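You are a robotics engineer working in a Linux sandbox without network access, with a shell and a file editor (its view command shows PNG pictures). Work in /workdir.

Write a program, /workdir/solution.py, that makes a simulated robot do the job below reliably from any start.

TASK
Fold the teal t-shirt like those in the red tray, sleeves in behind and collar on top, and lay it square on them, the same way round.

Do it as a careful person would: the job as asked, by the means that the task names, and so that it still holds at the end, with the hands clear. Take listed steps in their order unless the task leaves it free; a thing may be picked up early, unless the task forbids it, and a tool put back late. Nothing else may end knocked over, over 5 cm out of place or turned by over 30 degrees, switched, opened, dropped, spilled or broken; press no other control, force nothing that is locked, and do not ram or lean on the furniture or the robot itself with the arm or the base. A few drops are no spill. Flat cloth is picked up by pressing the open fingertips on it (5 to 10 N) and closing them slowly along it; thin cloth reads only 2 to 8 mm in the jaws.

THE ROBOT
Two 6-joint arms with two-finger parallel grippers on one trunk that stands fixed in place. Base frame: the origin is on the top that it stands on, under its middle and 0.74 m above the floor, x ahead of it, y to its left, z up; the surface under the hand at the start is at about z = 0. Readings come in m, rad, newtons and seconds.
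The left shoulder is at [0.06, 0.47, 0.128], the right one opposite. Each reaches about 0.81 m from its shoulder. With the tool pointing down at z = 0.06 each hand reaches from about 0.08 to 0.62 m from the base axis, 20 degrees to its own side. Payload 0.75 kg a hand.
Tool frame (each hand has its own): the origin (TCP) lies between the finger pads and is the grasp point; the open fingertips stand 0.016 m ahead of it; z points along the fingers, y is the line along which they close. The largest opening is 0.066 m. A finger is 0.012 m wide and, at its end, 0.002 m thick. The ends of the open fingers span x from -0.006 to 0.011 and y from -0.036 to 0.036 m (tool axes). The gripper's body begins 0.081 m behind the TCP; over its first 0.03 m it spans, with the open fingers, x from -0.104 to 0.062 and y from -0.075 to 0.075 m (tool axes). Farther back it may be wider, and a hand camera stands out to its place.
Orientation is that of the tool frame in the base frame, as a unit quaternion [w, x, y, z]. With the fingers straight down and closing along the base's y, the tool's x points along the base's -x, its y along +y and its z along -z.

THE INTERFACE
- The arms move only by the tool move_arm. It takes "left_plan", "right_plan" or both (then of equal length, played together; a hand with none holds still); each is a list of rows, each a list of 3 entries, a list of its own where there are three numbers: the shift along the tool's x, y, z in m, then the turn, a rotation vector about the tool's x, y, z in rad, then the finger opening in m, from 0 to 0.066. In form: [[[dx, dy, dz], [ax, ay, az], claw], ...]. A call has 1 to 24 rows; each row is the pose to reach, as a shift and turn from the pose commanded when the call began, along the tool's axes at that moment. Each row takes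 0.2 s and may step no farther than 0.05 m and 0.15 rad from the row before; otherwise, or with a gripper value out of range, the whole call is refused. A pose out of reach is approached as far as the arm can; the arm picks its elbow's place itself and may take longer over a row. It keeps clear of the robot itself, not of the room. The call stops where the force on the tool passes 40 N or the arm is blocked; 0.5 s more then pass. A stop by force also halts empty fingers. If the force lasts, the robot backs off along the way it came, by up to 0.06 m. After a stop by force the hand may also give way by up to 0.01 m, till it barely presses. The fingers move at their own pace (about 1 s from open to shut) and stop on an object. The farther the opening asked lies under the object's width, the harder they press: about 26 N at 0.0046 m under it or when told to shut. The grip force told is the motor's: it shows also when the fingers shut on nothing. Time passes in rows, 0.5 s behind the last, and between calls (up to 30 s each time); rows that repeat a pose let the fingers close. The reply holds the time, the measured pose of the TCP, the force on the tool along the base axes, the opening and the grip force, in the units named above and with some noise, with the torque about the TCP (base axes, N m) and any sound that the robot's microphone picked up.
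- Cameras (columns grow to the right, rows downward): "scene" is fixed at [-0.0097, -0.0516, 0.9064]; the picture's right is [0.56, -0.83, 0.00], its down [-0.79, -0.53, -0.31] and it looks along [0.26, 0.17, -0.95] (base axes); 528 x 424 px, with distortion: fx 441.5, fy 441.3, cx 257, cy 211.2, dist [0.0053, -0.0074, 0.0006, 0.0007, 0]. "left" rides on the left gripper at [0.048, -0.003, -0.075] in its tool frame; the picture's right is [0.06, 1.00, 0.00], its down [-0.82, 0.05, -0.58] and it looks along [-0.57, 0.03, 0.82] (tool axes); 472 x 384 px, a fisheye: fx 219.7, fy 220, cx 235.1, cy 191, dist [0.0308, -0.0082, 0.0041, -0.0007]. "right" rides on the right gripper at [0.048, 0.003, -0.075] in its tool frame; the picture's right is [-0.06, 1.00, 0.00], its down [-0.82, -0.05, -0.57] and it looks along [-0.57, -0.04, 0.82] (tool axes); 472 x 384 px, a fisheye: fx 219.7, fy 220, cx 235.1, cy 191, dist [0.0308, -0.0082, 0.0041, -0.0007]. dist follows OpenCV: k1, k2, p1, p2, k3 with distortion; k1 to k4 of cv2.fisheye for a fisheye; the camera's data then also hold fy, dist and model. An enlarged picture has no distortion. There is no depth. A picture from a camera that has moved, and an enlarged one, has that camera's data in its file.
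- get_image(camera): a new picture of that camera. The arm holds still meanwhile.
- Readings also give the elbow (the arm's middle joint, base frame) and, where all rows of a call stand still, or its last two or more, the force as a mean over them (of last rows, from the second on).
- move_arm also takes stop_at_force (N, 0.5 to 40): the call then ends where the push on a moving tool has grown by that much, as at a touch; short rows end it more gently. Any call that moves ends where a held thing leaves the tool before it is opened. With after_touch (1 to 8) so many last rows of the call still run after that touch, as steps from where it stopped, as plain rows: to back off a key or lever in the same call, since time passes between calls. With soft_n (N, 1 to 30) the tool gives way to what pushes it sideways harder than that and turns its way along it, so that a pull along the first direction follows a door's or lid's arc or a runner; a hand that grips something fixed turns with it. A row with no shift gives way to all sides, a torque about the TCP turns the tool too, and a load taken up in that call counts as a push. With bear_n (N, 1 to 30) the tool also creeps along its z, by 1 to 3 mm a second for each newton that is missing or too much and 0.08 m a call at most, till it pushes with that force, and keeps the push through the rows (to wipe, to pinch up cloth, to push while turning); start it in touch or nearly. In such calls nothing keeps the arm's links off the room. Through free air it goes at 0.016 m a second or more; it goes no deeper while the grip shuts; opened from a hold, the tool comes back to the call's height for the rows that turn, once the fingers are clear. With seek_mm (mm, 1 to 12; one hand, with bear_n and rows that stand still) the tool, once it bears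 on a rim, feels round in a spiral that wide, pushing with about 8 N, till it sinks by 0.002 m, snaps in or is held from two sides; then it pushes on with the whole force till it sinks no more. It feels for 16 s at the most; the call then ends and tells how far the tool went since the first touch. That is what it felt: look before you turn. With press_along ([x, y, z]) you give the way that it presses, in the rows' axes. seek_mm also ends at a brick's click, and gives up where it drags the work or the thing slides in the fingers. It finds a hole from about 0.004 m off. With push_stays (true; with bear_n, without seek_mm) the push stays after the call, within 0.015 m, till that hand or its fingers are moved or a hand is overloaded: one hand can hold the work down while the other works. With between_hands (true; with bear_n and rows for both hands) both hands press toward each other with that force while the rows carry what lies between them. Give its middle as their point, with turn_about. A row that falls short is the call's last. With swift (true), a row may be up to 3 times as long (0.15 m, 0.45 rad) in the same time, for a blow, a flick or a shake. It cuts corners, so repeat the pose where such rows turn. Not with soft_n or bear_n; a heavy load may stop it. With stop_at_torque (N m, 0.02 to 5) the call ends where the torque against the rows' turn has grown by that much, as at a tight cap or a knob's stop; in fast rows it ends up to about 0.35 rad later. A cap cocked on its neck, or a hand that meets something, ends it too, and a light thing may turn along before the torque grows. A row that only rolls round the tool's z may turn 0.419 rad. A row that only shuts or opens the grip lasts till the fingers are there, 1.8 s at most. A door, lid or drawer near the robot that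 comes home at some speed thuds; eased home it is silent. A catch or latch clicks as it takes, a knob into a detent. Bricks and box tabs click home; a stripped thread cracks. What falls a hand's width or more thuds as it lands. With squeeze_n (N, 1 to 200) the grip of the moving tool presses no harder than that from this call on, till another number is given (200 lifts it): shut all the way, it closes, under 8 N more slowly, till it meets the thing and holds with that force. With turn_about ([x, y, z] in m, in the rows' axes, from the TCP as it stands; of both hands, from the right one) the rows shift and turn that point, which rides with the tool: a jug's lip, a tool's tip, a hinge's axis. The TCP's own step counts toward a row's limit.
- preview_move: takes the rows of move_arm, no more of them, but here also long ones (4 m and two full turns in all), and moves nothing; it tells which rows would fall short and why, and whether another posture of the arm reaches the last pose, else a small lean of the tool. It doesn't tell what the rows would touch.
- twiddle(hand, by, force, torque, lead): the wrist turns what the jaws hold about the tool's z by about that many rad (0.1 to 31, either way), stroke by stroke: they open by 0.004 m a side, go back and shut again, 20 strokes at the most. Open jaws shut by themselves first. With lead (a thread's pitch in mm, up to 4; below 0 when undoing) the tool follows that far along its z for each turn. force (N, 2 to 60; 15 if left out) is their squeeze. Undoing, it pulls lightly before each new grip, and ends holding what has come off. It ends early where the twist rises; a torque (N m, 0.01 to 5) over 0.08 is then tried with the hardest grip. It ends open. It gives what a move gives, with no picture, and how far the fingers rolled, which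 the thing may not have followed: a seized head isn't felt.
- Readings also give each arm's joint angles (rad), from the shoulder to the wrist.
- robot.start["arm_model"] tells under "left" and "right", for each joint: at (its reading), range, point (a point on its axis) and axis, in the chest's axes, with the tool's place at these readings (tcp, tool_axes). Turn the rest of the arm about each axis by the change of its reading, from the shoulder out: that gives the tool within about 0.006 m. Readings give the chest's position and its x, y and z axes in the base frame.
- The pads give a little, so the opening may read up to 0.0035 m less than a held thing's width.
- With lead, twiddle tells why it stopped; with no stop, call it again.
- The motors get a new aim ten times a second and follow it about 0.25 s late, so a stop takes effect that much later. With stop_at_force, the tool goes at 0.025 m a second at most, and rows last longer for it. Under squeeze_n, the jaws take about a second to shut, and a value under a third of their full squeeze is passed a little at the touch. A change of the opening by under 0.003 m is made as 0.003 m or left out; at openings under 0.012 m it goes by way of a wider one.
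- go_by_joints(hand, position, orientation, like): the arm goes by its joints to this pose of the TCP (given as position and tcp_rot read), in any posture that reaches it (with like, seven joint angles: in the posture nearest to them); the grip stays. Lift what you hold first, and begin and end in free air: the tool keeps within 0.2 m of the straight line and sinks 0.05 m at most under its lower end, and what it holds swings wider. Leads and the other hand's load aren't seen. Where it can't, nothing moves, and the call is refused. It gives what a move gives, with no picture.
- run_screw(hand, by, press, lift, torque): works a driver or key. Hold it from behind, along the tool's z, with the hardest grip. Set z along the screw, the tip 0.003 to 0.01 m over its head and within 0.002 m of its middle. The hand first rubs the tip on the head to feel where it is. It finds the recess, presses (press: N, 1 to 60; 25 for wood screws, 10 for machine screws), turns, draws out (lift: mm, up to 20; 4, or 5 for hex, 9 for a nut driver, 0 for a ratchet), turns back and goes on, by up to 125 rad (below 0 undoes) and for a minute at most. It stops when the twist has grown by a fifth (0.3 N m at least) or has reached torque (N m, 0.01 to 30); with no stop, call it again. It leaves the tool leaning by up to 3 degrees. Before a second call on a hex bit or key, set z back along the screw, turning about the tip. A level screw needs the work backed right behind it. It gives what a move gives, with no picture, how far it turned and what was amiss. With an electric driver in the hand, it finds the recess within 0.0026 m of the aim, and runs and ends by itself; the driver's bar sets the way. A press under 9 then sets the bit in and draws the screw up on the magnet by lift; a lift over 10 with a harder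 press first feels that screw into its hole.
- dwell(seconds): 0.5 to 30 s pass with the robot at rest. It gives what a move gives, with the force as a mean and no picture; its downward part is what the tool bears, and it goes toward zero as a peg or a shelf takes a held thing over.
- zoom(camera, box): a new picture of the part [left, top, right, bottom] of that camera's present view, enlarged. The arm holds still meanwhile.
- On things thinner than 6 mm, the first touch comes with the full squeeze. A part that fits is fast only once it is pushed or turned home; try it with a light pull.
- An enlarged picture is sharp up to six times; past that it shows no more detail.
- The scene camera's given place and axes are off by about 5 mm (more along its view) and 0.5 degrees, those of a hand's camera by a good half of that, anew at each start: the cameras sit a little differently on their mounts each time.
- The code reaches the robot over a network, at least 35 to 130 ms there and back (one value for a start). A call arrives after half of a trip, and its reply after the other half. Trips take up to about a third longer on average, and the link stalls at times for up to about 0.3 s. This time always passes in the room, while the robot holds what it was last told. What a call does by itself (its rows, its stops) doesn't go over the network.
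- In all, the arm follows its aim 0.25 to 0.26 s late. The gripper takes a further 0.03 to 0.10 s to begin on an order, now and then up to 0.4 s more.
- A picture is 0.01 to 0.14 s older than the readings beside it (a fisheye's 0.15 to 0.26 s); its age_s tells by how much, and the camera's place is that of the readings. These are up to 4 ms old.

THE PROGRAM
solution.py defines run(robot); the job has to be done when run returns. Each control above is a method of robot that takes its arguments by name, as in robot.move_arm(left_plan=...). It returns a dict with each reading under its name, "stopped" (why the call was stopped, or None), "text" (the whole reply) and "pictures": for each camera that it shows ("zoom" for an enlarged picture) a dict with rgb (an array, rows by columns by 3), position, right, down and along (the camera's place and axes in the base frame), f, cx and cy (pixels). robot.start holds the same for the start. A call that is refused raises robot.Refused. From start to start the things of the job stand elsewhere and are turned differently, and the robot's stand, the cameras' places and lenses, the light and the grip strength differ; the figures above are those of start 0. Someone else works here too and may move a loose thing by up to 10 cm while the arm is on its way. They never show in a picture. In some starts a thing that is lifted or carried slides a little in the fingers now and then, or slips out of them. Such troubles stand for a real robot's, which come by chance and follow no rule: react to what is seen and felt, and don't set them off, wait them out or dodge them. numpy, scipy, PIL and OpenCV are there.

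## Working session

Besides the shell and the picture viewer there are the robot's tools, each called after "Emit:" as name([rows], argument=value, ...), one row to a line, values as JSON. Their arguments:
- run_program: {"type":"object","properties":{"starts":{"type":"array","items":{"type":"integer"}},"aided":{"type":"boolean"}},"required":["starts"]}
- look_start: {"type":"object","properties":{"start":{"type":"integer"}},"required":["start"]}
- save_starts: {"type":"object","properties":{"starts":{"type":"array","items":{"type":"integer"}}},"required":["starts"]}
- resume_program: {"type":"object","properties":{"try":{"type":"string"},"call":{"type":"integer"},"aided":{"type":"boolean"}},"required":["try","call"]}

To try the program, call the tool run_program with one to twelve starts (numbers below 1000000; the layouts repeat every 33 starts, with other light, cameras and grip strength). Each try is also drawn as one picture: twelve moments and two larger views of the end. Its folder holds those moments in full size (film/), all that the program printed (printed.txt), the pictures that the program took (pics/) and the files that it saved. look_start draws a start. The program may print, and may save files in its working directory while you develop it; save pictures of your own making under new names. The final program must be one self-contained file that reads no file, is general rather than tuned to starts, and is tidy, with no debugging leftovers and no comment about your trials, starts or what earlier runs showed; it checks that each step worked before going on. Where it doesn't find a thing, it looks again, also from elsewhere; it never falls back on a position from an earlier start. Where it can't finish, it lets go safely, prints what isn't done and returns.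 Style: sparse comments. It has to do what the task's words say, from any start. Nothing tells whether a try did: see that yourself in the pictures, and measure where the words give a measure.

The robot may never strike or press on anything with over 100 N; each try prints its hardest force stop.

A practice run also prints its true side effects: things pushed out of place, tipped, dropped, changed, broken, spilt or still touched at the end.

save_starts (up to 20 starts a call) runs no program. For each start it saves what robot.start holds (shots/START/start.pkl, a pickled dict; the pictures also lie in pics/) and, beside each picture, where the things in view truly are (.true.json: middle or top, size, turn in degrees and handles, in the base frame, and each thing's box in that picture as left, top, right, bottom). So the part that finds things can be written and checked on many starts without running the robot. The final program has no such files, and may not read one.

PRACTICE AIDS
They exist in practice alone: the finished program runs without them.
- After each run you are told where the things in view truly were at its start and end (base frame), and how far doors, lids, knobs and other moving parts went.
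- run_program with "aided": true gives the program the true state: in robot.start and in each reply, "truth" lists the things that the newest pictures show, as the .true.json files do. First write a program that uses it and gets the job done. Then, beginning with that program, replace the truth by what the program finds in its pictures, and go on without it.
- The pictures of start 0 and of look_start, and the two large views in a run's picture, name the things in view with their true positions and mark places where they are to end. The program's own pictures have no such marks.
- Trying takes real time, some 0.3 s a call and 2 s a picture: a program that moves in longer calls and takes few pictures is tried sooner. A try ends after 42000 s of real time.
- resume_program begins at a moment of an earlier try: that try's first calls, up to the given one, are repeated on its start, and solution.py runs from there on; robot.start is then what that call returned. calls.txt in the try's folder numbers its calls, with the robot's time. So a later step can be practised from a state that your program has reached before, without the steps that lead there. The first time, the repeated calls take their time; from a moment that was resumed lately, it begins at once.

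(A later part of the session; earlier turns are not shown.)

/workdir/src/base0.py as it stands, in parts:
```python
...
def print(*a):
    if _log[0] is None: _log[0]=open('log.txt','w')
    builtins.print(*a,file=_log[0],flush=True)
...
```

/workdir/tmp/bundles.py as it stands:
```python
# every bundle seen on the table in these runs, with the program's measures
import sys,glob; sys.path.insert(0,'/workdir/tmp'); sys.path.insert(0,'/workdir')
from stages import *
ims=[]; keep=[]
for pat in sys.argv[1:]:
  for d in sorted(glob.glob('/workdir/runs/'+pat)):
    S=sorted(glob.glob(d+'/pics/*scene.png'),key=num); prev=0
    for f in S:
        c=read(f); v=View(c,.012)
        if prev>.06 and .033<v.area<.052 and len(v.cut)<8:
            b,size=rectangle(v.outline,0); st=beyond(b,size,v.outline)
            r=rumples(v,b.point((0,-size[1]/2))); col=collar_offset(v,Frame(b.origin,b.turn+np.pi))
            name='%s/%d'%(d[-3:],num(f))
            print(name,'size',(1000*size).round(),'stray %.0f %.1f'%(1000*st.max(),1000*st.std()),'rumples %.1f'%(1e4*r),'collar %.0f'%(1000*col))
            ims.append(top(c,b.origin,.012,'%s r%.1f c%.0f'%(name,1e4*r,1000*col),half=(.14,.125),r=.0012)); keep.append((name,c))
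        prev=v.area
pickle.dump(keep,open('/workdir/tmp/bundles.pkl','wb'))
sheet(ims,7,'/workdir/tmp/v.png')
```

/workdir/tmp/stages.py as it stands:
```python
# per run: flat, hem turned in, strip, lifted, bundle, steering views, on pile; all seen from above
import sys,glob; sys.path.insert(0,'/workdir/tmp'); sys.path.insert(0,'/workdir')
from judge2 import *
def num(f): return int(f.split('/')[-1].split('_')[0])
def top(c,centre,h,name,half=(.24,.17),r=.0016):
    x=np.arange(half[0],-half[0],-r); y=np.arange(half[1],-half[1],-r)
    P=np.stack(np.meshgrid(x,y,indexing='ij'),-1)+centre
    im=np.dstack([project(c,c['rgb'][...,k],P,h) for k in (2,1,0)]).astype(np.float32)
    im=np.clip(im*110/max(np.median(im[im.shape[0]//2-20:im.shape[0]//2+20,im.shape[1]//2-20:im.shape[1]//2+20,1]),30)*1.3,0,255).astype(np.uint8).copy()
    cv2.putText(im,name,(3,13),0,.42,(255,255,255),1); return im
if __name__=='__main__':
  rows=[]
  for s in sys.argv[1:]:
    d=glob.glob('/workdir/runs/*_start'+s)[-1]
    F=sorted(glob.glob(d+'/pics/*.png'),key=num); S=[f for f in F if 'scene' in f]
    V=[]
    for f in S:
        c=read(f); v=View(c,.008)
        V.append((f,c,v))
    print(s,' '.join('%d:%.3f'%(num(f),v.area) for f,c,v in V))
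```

Emit:
run_program(starts=[601,595,603,612,616,622], aided=false)

```text
start 601: the program ran to its end; ended at 441 s after 301 calls; force stops 0; side effects: none; picture: runs/030_start601/film.png
truly, at the start (base frame, m): teal t-shirt middle [0.22, 0.065, 0.032], its own corners (two of the hem, then the upper outer ends) [[0.146, 0.093, 0.001], [0.216, 0.071, 0.001], [0.226, -0.045, 0.001], [0.201, 0.158, 0.001]], the middle of its top edge [0.288, 0.011, 0.005], 21% lying open; folded yellow t-shirt middle [0.189, -0.217, 0.035], turned -77.0 degrees; folded white t-shirt middle [0.188, -0.208, 0.014], turned -79.0 degrees; red linen tray middle [0.186, -0.215, 0.007], turned -78.0 degrees
truly, at the end (base frame, m): teal t-shirt middle [0.186, -0.196, 0.059], its own corners (two of the hem, then the upper outer ends) [[0.262, -0.171, 0.054], [0.269, -0.205, 0.054], [0.187, -0.174, 0.055], [0.175, -0.153, 0.063]], the middle of its top edge [0.298, -0.163, 0.047], 29% lying open; folded yellow t-shirt middle [0.194, -0.203, 0.035], turned -80.0 degrees; folded white t-shirt middle [0.198, -0.192, 0.014], turned -81.0 degrees; red linen tray middle [0.194, -0.199, 0.007], turned -79.0 degrees

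start 595: the program ran to its end; ended at 260 s after 192 calls; force stops 0; side effects: none; picture: runs/030_start595/film.png
truly, at the start (base frame, m): teal t-shirt middle [0.224, -0.034, 0.032], its own corners (two of the hem, then the upper outer ends) [[0.303, -0.045, 0.001], [0.23, -0.038, 0.001], [0.195, 0.073, 0.001], [0.263, -0.12, 0.001]], the middle of its top edge [0.147, 0.005, 0.005], 20% lying open; folded yellow t-shirt middle [0.33, 0.279, 0.035], turned 94.0 degrees; folded white t-shirt middle [0.329, 0.274, 0.014], turned 91.0 degrees; red linen tray middle [0.333, 0.276, 0.007], turned 93.0 degrees
truly, at the end (base frame, m): teal t-shirt middle [0.333, 0.278, 0.057], its own corners (two of the hem, then the upper outer ends) [[0.267, 0.25, 0.055], [0.268, 0.286, 0.055], [0.29, 0.26, 0.061], [0.361, 0.219, 0.058]], the middle of its top edge [0.209, 0.27, 0.046], 32% lying open; red linen tray middle [0.329, 0.276, 0.007], turned 96.0 degrees

start 603: the program ran to its end; ended at 216 s after 152 calls; force stops 0; side effects: none; picture: runs/030_start603/film.png
truly, at the start (base frame, m): teal t-shirt middle [0.257, -0.011, 0.032], its own corners (two of the hem, then the upper outer ends) [[0.336, -0.006, 0.001], [0.264, -0.015, 0.001], [0.206, 0.086, 0.001], [0.313, -0.087, 0.001]], the middle of its top edge [0.173, 0.01, 0.005], 20% lying open; folded yellow t-shirt middle [0.355, 0.313, 0.035], turned 94.0 degrees; folded white t-shirt middle [0.355, 0.308, 0.014], turned 91.0 degrees; red linen tray middle [0.358, 0.31, 0.007], turned 93.0 degrees
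truly, at the end (base frame, m): teal t-shirt middle [0.368, 0.301, 0.058], its own corners (two of the hem, then the upper outer ends) [[0.289, 0.279, 0.054], [0.304, 0.359, 0.058], [0.335, 0.293, 0.058], [0.368, 0.201, 0.051]], the middle of its top edge [0.257, 0.3, 0.047], 30% lying open; folded yellow t-shirt middle [0.361, 0.305, 0.035], turned 92.0 degrees; folded white t-shirt middle [0.362, 0.301, 0.014], turned 90.0 degrees; red linen tray middle [0.363, 0.302, 0.007], turned 91.0 degrees

start 612: the program ran to its end; ended at 229 s after 156 calls; force stops 0; side effects: none; picture: runs/030_start612/film.png
truly, at the start (base frame, m): teal t-shirt middle [0.285, 0.036, 0.032], its own corners (two of the hem, then the upper outer ends) [[0.363, 0.05, 0.001], [0.292, 0.034, 0.001], [0.225, 0.129, 0.001], [0.348, -0.034, 0.001]], the middle of its top edge [0.199, 0.05, 0.005], 21% lying open; folded yellow t-shirt middle [0.338, 0.336, 0.035], turned 86.0 degrees; folded white t-shirt middle [0.34, 0.336, 0.014], turned 84.0 degrees; red linen tray middle [0.341, 0.333, 0.007], turned 85.0 degrees
truly, at the end (base frame, m): teal t-shirt middle [0.349, 0.313, 0.058], its own corners (two of the hem, then the upper outer ends) [[0.282, 0.312, 0.061], [0.298, 0.339, 0.055], [0.335, 0.326, 0.065], [0.328, 0.279, 0.059]], the middle of its top edge [0.224, 0.335, 0.048], 33% lying open; folded white t-shirt middle [0.339, 0.319, 0.014], turned 76.0 degrees; red linen tray middle [0.34, 0.316, 0.007], turned 77.0 degrees

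start 616: the program ran to its end; ended at 227 s after 172 calls; force stops 0; side effects: none; picture: runs/030_start616/film.png
truly, at the start (base frame, m): teal t-shirt middle [0.366, -0.098, 0.032], its own corners (two of the hem, then the upper outer ends) [[0.443, -0.077, 0.001], [0.373, -0.1, 0.001], [0.298, -0.011, 0.001], [0.435, -0.162, 0.001]], the middle of its top edge [0.279, -0.092, 0.005], 20% lying open; folded yellow t-shirt middle [0.356, 0.237, 0.035], turned 102.0 degrees; folded white t-shirt middle [0.357, 0.228, 0.014], turned 99.0 degrees; red linen tray middle [0.36, 0.235, 0.007], turned 100.0 degrees
truly, at the end (base frame, m): teal t-shirt middle [0.365, 0.237, 0.059], its own corners (two of the hem, then the upper outer ends) [[0.301, 0.205, 0.063], [0.294, 0.24, 0.055], [0.364, 0.287, 0.063], [0.372, 0.188, 0.055]], the middle of its top edge [0.248, 0.223, 0.047], 30% lying open; folded yellow t-shirt middle [0.354, 0.235, 0.035], turned 104.0 degrees; folded white t-shirt middle [0.355, 0.226, 0.014], turned 102.0 degrees; red linen tray middle [0.351, 0.232, 0.007], turned 101.0 degrees

start 622: the program ran to its end; ended at 225 s after 163 calls; force stops 0; side effects: none; picture: runs/030_start622/film.png
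truly, at the start (base frame, m): teal t-shirt middle [0.324, 0.049, 0.032], its own corners (two of the hem, then the upper outer ends) [[0.398, 0.077, 0.001], [0.331, 0.048, 0.001], [0.248, 0.129, 0.001], [0.399, -0.008, 0.001]], the middle of its top edge [0.237, 0.046, 0.005], 21% lying open; folded yellow t-shirt middle [0.425, 0.376, 0.035], turned 67.0 degrees; folded white t-shirt middle [0.427, 0.367, 0.014], turned 65.0 degrees; red linen tray middle [0.426, 0.372, 0.007], turned 66.0 degrees
truly, at the end (base frame, m): teal t-shirt middle [0.444, 0.352, 0.059], its own corners (two of the hem, then the upper outer ends) [[0.37, 0.365, 0.061], [0.388, 0.409, 0.057], [0.467, 0.395, 0.06], [0.432, 0.296, 0.055]], the middle of its top edge [0.336, 0.397, 0.047], 30% lying open; folded yellow t-shirt middle [0.43, 0.362, 0.035], turned 65.0 degrees; folded white t-shirt middle [0.432, 0.353, 0.014], turned 62.0 degrees; red linen tray middle [0.432, 0.358, 0.007], turned 64.0 degrees
```

```bash
cd /workdir; for s in 601 595 603 612 616 622; do echo == $s; cat runs/030_start$s/printed.txt; done; python3 tmp/judge2.py '030_*'; python3 tmp/bundles.py '030_*'; cp tmp/v.png tmp/v_b.png; python3 tmp/close.py 601 595 603 612 616 622
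```

```text
== 601
== 595
== 603
== 612
== 616
== 622
595 share 0.69 centre [-1.  3.] turn -0.7 size [199. 219.] edges [12. -4.  9.  7.] out 10 collar 8 off 16 True
601 share 0.79 centre [5. 1.] turn 1.0 size [183. 208.] edges [ -5. -10.  10.   2.] out 10 collar 28 off 18 True
603 share 0.75 centre [-1. -2.] turn -0.7 size [199. 208.] edges [10. -4. 10.  0.] out 13 collar 0 off 19 True
612 share 0.40 centre [-4.  0.] turn 3.1 size [201. 223.] edges [15.  2. 10.  8.] out 12 collar 4 off 18 True
616 share 0.68 centre [ 0. -7.] turn -0.6 size [194. 210.] edges [ 9.  1.  8. -7.] out 10 collar 14 off 16 True
622 share 0.62 centre [ 0. -6.] turn 1.7 size [193. 216.] edges [6. 4. 6. 1.] out 13 collar 4 off 19 True
595/139 size [199. 231.] stray 11 5.6 rumples 0.1 collar 12
601/228 size [186. 219.] stray 11 5.0 rumples 3.1 collar 20
603/113 size [189. 220.] stray 11 4.1 rumples 1.8 collar 10
612/116 size [202. 229.] stray 7 4.6 rumples 2.3 collar 6
616/134 size [189. 221.] stray 13 4.3 rumples 0.2 collar 4
622/126 size [190. 219.] stray 13 4.3 rumples 0.9 collar 2
```

View /workdir/tmp/v.png

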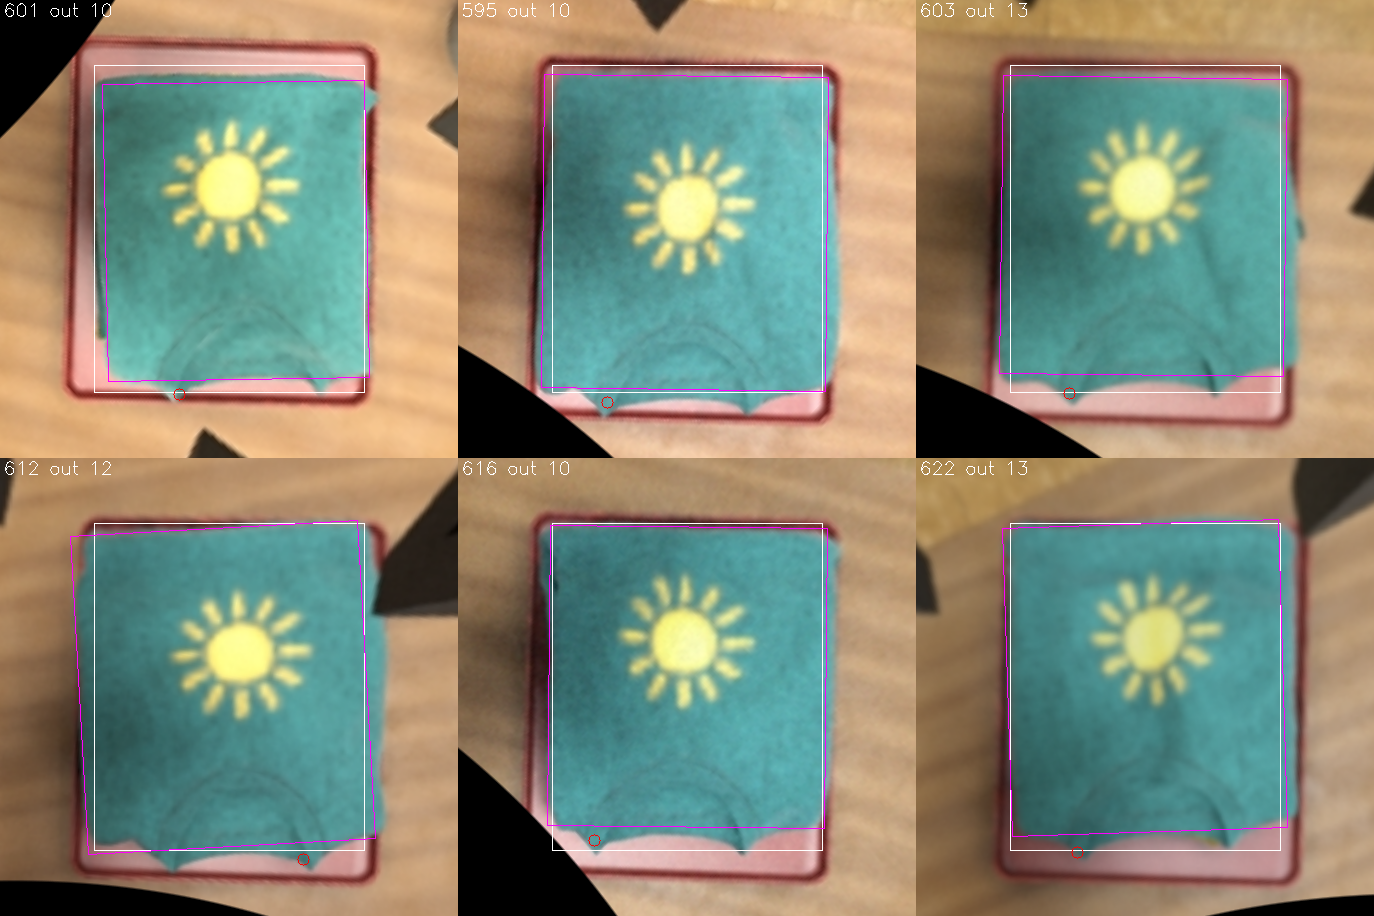

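Emit:
run_program(starts=[596,602,605,608,613,617], aided=false)

```text
start 596: the program ran to its end; ended at 574 s after 416 calls; force stops 0; side effects: none; picture: runs/031_start596/film.png
truly, at the start (base frame, m): teal t-shirt middle [0.281, -0.073, 0.032], its own corners (two of the hem, then the upper outer ends) [[0.36, -0.076, 0.001], [0.287, -0.077, 0.001], [0.242, 0.03, 0.001], [0.328, -0.155, 0.001]], the middle of its top edge [0.2, -0.042, 0.005], 21% lying open; folded yellow t-shirt middle [0.313, 0.336, 0.035], turned 81.0 degrees; folded white t-shirt middle [0.315, 0.338, 0.014], turned 78.0 degrees; red linen tray middle [0.316, 0.333, 0.007], turned 80.0 degrees
truly, at the end (base frame, m): teal t-shirt middle [0.344, 0.308, 0.059], its own corners (two of the hem, then the upper outer ends) [[0.26, 0.287, 0.063], [0.271, 0.369, 0.057], [0.359, 0.35, 0.06], [0.324, 0.231, 0.057]], the middle of its top edge [0.234, 0.316, 0.047], 28% lying open; folded yellow t-shirt middle [0.331, 0.314, 0.035], turned 80.0 degrees; folded white t-shirt middle [0.333, 0.315, 0.014], turned 77.0 degrees; red linen tray middle [0.334, 0.311, 0.007], turned 78.0 degrees
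Setback: the folded shirt is not smooth

start 602: the program ran to its end; ended at 238 s after 177 calls; force stops 0; side effects: none; picture: runs/031_start602/film.png
truly, at the start (base frame, m): teal t-shirt middle [0.415, 0.014, 0.032], its own corners (two of the hem, then the upper outer ends) [[0.486, 0.05, 0.001], [0.423, 0.014, 0.001], [0.331, 0.085, 0.001], [0.496, -0.035, 0.001]], the middle of its top edge [0.329, 0.002, 0.005], 20% lying open; folded yellow t-shirt middle [0.41, 0.31, 0.035], turned 93.0 degrees; folded white t-shirt middle [0.41, 0.305, 0.014], turned 91.0 degrees; red linen tray middle [0.413, 0.307, 0.007], turned 92.0 degrees
truly, at the end (base frame, m): teal t-shirt middle [0.425, 0.3, 0.059], its own corners (two of the hem, then the upper outer ends) [[0.359, 0.257, 0.063], [0.397, 0.398, 0.059], [0.419, 0.319, 0.059], [0.447, 0.256, 0.07]], the middle of its top edge [0.303, 0.303, 0.047], 30% lying open; folded yellow t-shirt middle [0.415, 0.298, 0.035], turned 90.0 degrees; folded white t-shirt middle [0.413, 0.297, 0.014], turned 87.0 degrees; red linen tray middle [0.41, 0.296, 0.007], turned 88.0 degrees

start 605: the program ran to its end; ended at 267 s after 193 calls; force stops 0; side effects: none; picture: runs/031_start605/film.png
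truly, at the start (base frame, m): teal t-shirt middle [0.376, -0.08, 0.032], its own corners (two of the hem, then the upper outer ends) [[0.455, -0.09, 0.001], [0.382, -0.084, 0.001], [0.346, 0.027, 0.001], [0.416, -0.165, 0.001]], the middle of its top edge [0.298, -0.042, 0.005], 21% lying open; folded yellow t-shirt middle [0.336, 0.269, 0.035], turned 87.0 degrees; folded white t-shirt middle [0.337, 0.269, 0.014], turned 84.0 degrees; red linen tray middle [0.338, 0.266, 0.007], turned 85.0 degrees
truly, at the end (base frame, m): teal t-shirt middle [0.352, 0.256, 0.059], its own corners (two of the hem, then the upper outer ends) [[0.274, 0.246, 0.055], [0.288, 0.314, 0.058], [0.354, 0.271, 0.062], [0.357, 0.193, 0.066]], the middle of its top edge [0.24, 0.293, 0.047], 30% lying open; folded yellow t-shirt middle [0.337, 0.267, 0.035], turned 84.0 degrees; folded white t-shirt middle [0.339, 0.269, 0.014], turned 81.0 degrees; red linen tray middle [0.337, 0.264, 0.007], turned 81.0 degrees

start 608: the program ran to its end; ended at 237 s after 171 calls; force stops 0; side effects: none; picture: runs/031_start608/film.png
truly, at the start (base frame, m): teal t-shirt middle [0.303, 0.013, 0.032], its own corners (two of the hem, then the upper outer ends) [[0.381, 0.026, 0.001], [0.31, 0.01, 0.001], [0.244, 0.107, 0.001], [0.365, -0.058, 0.001]], the middle of its top edge [0.217, 0.028, 0.005], 21% lying open; folded yellow t-shirt middle [0.381, 0.356, 0.035], turned 84.0 degrees; folded white t-shirt middle [0.383, 0.358, 0.014], turned 81.0 degrees; red linen tray middle [0.384, 0.352, 0.007], turned 83.0 degrees
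truly, at the end (base frame, m): teal t-shirt middle [0.395, 0.344, 0.059], its own corners (two of the hem, then the upper outer ends) [[0.316, 0.34, 0.054], [0.323, 0.387, 0.054], [0.376, 0.392, 0.055], [0.429, 0.267, 0.058]], the middle of its top edge [0.278, 0.34, 0.048], 30% lying open; folded yellow t-shirt middle [0.383, 0.345, 0.035], turned 82.0 degrees; folded white t-shirt middle [0.385, 0.347, 0.014], turned 79.0 degrees; red linen tray middle [0.386, 0.341, 0.007], turned 81.0 degrees

start 613: the program ran to its end; ended at 269 s after 201 calls; force stops 0; side effects: none; picture: runs/031_start613/film.png
truly, at the start (base frame, m): teal t-shirt middle [0.293, -0.123, 0.032], its own corners (two of the hem, then the upper outer ends) [[0.371, -0.11, 0.001], [0.3, -0.126, 0.001], [0.234, -0.029, 0.001], [0.355, -0.194, 0.001]], the middle of its top edge [0.207, -0.108, 0.005], 20% lying open; folded yellow t-shirt middle [0.364, 0.289, 0.035], turned 102.0 degrees; folded white t-shirt middle [0.364, 0.279, 0.014], turned 99.0 degrees; red linen tray middle [0.367, 0.286, 0.007], turned 100.0 degrees
truly, at the end (base frame, m): teal t-shirt middle [0.387, 0.277, 0.057], its own corners (two of the hem, then the upper outer ends) [[0.323, 0.248, 0.055], [0.319, 0.29, 0.057], [0.336, 0.308, 0.064], [0.367, 0.22, 0.055]], the middle of its top edge [0.272, 0.243, 0.048], 32% lying open; folded yellow t-shirt middle [0.376, 0.271, 0.035], turned 96.0 degrees; folded white t-shirt middle [0.375, 0.265, 0.014], turned 93.0 degrees; red linen tray middle [0.379, 0.269, 0.007], turned 95.0 degrees

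start 617: the program ran to its end; ended at 219 s after 151 calls; force stops 0; side effects: none; picture: runs/031_start617/film.png
truly, at the start (base frame, m): teal t-shirt middle [0.351, 0.033, 0.032], its own corners (two of the hem, then the upper outer ends) [[0.429, 0.014, 0.001], [0.357, 0.027, 0.001], [0.333, 0.142, 0.001], [0.382, -0.057, 0.001]], the middle of its top edge [0.278, 0.079, 0.005], 21% lying open; folded yellow t-shirt middle [0.337, 0.394, 0.035], turned 110.0 degrees; folded white t-shirt middle [0.339, 0.389, 0.014], turned 108.0 degrees; red linen tray middle [0.341, 0.392, 0.007], turned 109.0 degrees
truly, at the end (base frame, m): teal t-shirt middle [0.372, 0.378, 0.058], its own corners (two of the hem, then the upper outer ends) [[0.312, 0.313, 0.053], [0.296, 0.392, 0.055], [0.35, 0.427, 0.064], [0.38, 0.352, 0.058]], the middle of its top edge [0.264, 0.321, 0.047], 32% lying open; folded white t-shirt middle [0.362, 0.376, 0.014], turned 110.0 degrees; red linen tray middle [0.363, 0.377, 0.007], turned 111.0 degrees
```

```bash
cd /workdir; cmp solution.py old/src030/solution.py && cmp solution.py runs/031_start596/solution.py && echo same; for s in 596 602 605 608 613 617; do echo == $s; cat runs/031_start$s/printed.txt; done; python3 tmp/judge2.py '031_*'; python3 tmp/bundles.py '031_*'; cp tmp/v.png tmp/v_b.png; python3 tmp/close.py 596 602 605 608 613 617
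```

```text
same
== 596
Setback: the folded shirt is not smooth
== 602
== 605
== 608
== 613
== 617
596 share 0.85 centre [-2. -5.] turn 2.8 size [189. 204.] edges [ 6. -2.  9. -4.] out 12 collar 20 off 20 True
602 share 0.58 centre [-1. -5.] turn 3.2 size [195. 214.] edges [ 9.  2.  6. -1.] out 9 collar 0 off 17 True
605 share 0.53 centre [ 4. -8.] turn -5.7 size [192. 215.] edges [ 6.  8. 12. -1.] out 10 collar 28 off 23 True
608 share 0.79 centre [-2. -3.] turn 4.0 size [197. 211.] edges [ 9. -1. 12.  5.] out 15 collar 34 off 24 True
613 share 0.32 centre [-7. -3.] turn 2.6 size [205. 219.] edges [19.  5.  9.  7.] out 14 collar 26 off 20 True
617 share 0.66 centre [ 1. -2.] turn -0.7 size [206. 216.] edges [11. -1. 15.  4.] out 13 collar 12 off 19 True
602/125 size [200. 222.] stray 10 5.8 rumples 1.7 collar 16
608/117 size [194. 222.] stray 12 4.6 rumples 2.8 collar 0
613/134 size [189. 225.] stray 8 3.6 rumples 1.2 collar 0
617/111 size [195. 222.] stray 12 4.5 rumples 2.5 collar 12
```

View /workdir/tmp/v.png

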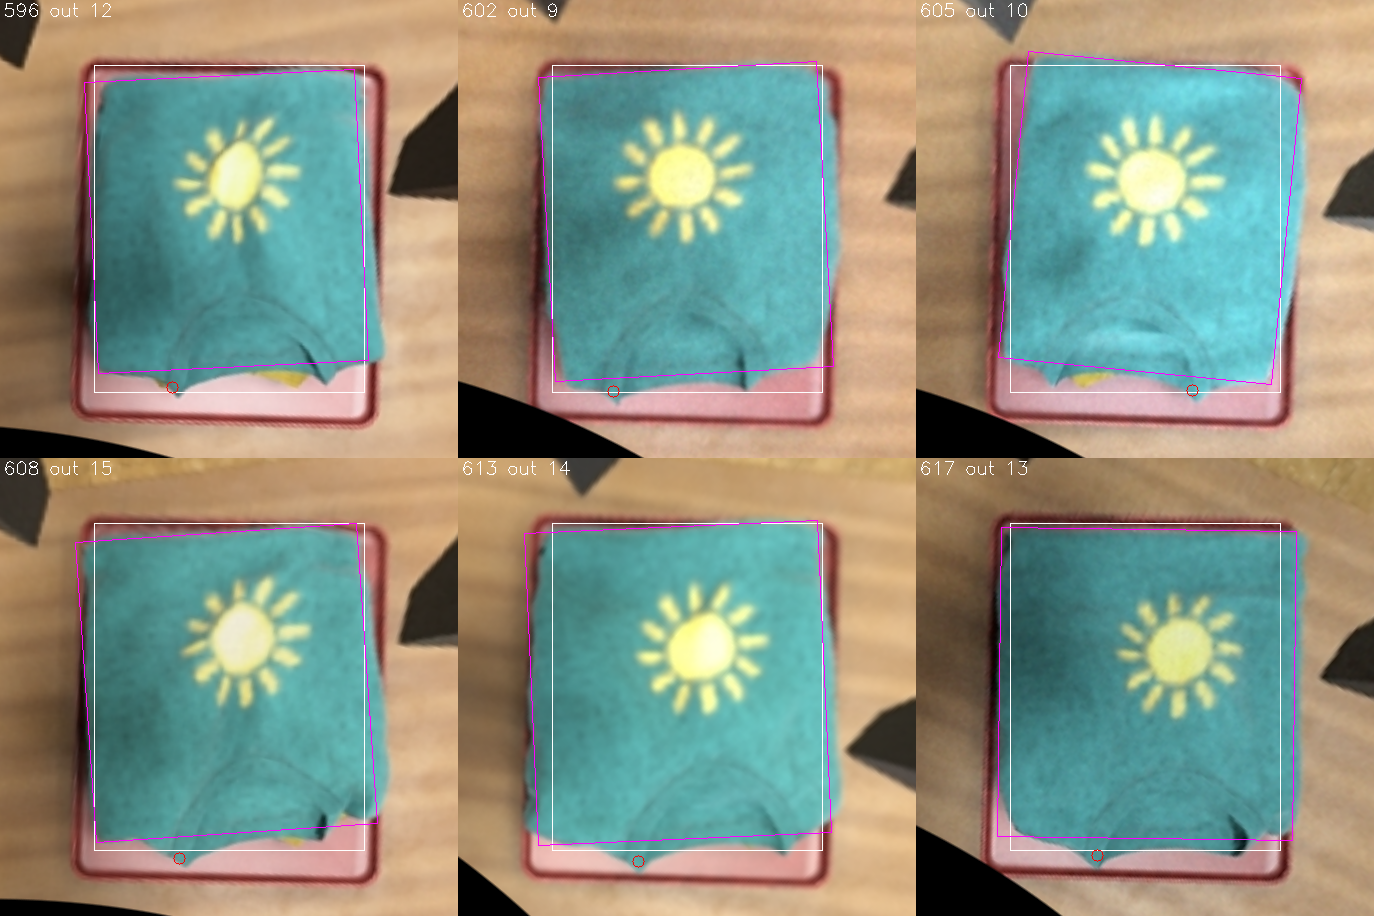

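View /workdir/runs/031_start596/film.png

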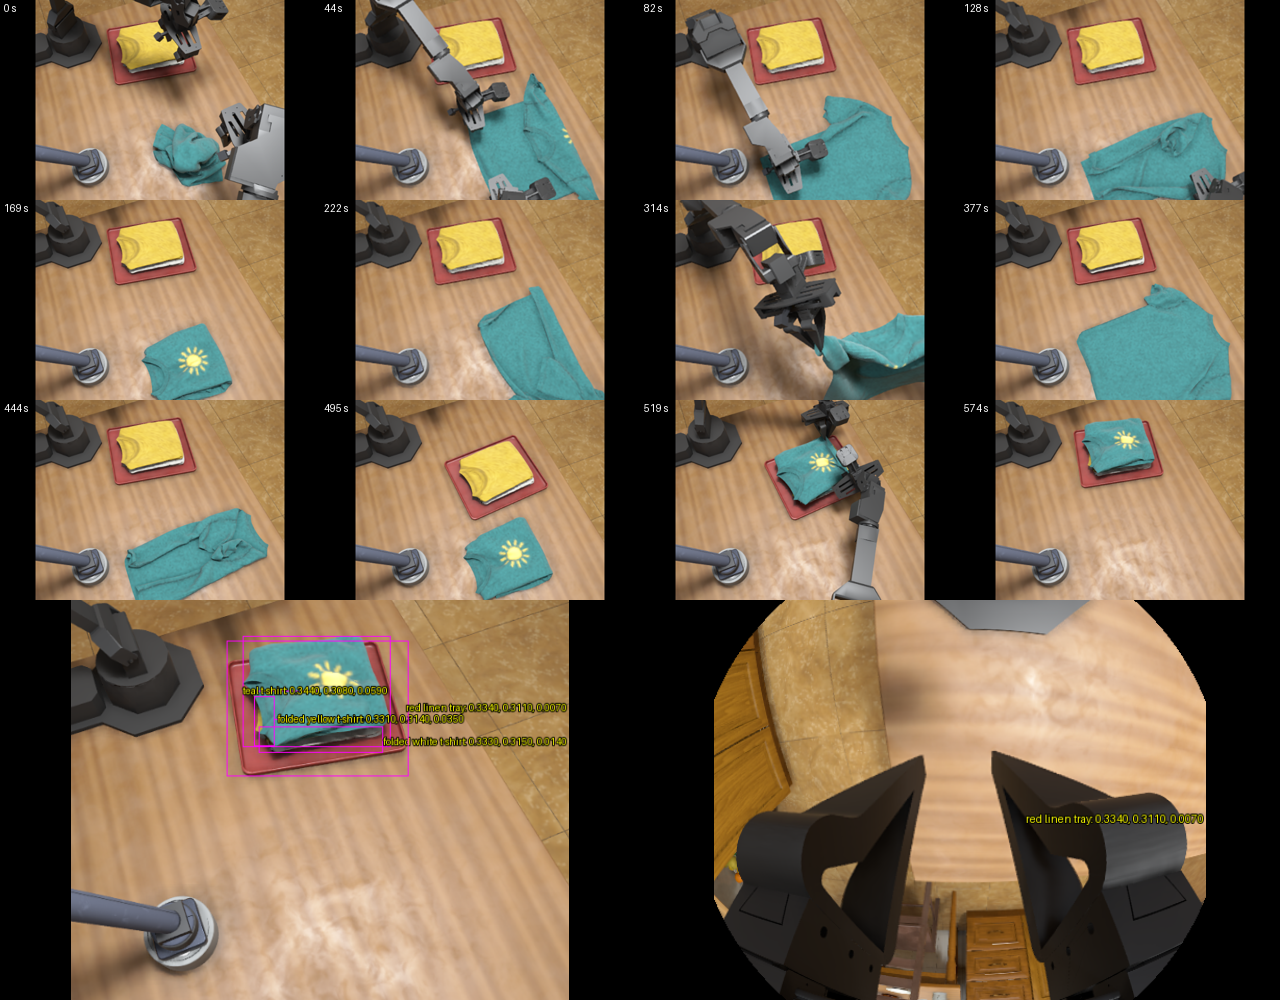

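```bash
cd /workdir && python3 - <<'EOF'
import numpy as np
# start: teal middle, corners, collar, top pile shirt middle and turn (white's + 2.5 deg where the yellow is hidden), tray start, tray end
T={601:((.186,-.196),[(.262,-.171),(.269,-.205),(.187,-.174),(.175,-.153)],(.298,-.163),(.194,-.203),-80,(.186,-.215,-78),(.194,-.199,-79)),
595:((.333,.278),[(.267,.25),(.268,.286),(.29,.26),(.361,.219)],(.209,.27),(.326,.279),97,(.333,.276,93),(.329,.276,96)),
603:((.368,.301),[(.289,.279),(.304,.359),(.335,.293),(.368,.201)],(.257,.3),(.361,.305),92,(.358,.31,93),(.363,.302,91)),
612:((.349,.313),[(.282,.312),(.298,.339),(.335,.326),(.328,.279)],(.224,.335),(.337,.319),78,(.341,.333,85),(.34,.316,77)),
616:((.365,.237),[(.301,.205),(.294,.24),(.364,.287),(.372,.188)],(.248,.223),(.354,.235),104,(.36,.235,100),(.351,.232,101)),
622:((.444,.352),[(.37,.365),(.388,.409),(.467,.395),(.432,.296)],(.336,.397),(.43,.362),65,(.426,.372,66),(.432,.358,64)),
596:((.344,.308),[(.26,.287),(.271,.369),(.359,.35),(.324,.231)],(.234,.316),(.331,.314),80,(.316,.333,80),(.334,.311,78)),
602:((.425,.3),[(.359,.257),(.397,.398),(.419,.319),(.447,.256)],(.303,.303),(.415,.298),90,(.413,.307,92),(.41,.296,88)),
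605:((.352,.256),[(.274,.246),(.288,.314),(.354,.271),(.357,.193)],(.24,.293),(.337,.267),84,(.338,.266,85),(.337,.264,81)),
608:((.395,.344),[(.316,.34),(.323,.387),(.376,.392),(.429,.267)],(.278,.34),(.383,.345),82,(.384,.352,83),(.386,.341,81)),
613:((.387,.277),[(.323,.248),(.319,.29),(.336,.308),(.367,.22)],(.272,.243),(.376,.271),96,(.367,.286,100),(.379,.269,95)),
617:((.372,.378),[(.312,.313),(.296,.392),(.35,.427),(.38,.352)],(.264,.321),(.36,.381),112,(.341,.392,109),(.363,.377,111))}
for s,(m,C,c,p,t,a,b) in T.items():
    t=np.radians(t); R=np.array([[np.cos(t),np.sin(t)],[-np.sin(t),np.cos(t)]]); L=lambda q:(np.array(q)-p)@R.T*1000
    print(s,'middle',L(m).round(),'collar across %.0f along %.0f'%tuple(L(c)),'corners beyond pile %.0f'%(np.abs(L(C))-[94.5,114.5]).max(),'tray off %.0f mm %d deg'%(1000*np.hypot(a[0]-b[0],a[1]-b[1]),b[2]-a[2]))
EOF
grep -n -i -E "#DEV|open\(|pickle|imwrite|truth|start [0-9]" solution.py | head; grep -n "^import\|^from" solution.py; python3 -m py_compile solution.py && echo compiles
```

```text
601 middle [-8. -7.] collar across -21 along 109 corners beyond pile -41 tray off 18 mm -1 deg
595 middle [-2. -7.] collar across 5 along 117 corners beyond pile -31 tray off 4 mm 3 deg
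603 middle [-4. -7.] collar across -1 along 104 corners beyond pile 10 tray off 9 mm -2 deg
612 middle [ -3. -13.] collar across -8 along 114 corners beyond pile -54 tray off 17 mm -8 deg
616 middle [ -1. -11.] collar across 14 along 106 corners beyond pile -45 tray off 9 mm 1 deg
622 middle [ -3. -17.] collar across -8 along 100 corners beyond pile -36 tray off 15 mm -2 deg
596 middle [ -4. -14.] collar across -15 along 96 corners beyond pile -12 tray off 28 mm -2 deg
602 middle [  2. -10.] collar across 5 along 112 corners beyond pile 6 tray off 11 mm -4 deg
605 middle [ -9. -16.] collar across 16 along 99 corners beyond pile -23 tray off 2 mm -4 deg
608 middle [  1. -12.] collar across -20 along 103 corners beyond pile -24 tray off 11 mm -2 deg
613 middle [  5. -12.] collar across -17 along 106 corners beyond pile -45 tray off 21 mm -5 deg
617 middle [ -7. -10.] collar across -20 along 111 corners beyond pile -45 tray off 27 mm 2 deg
6:import numpy as np
7:import cv2
8:from scipy import ndimage
9:from scipy.optimize import least_squares, minimize
10:from scipy.spatial.transform import Rotation, Slerp
compiles
```

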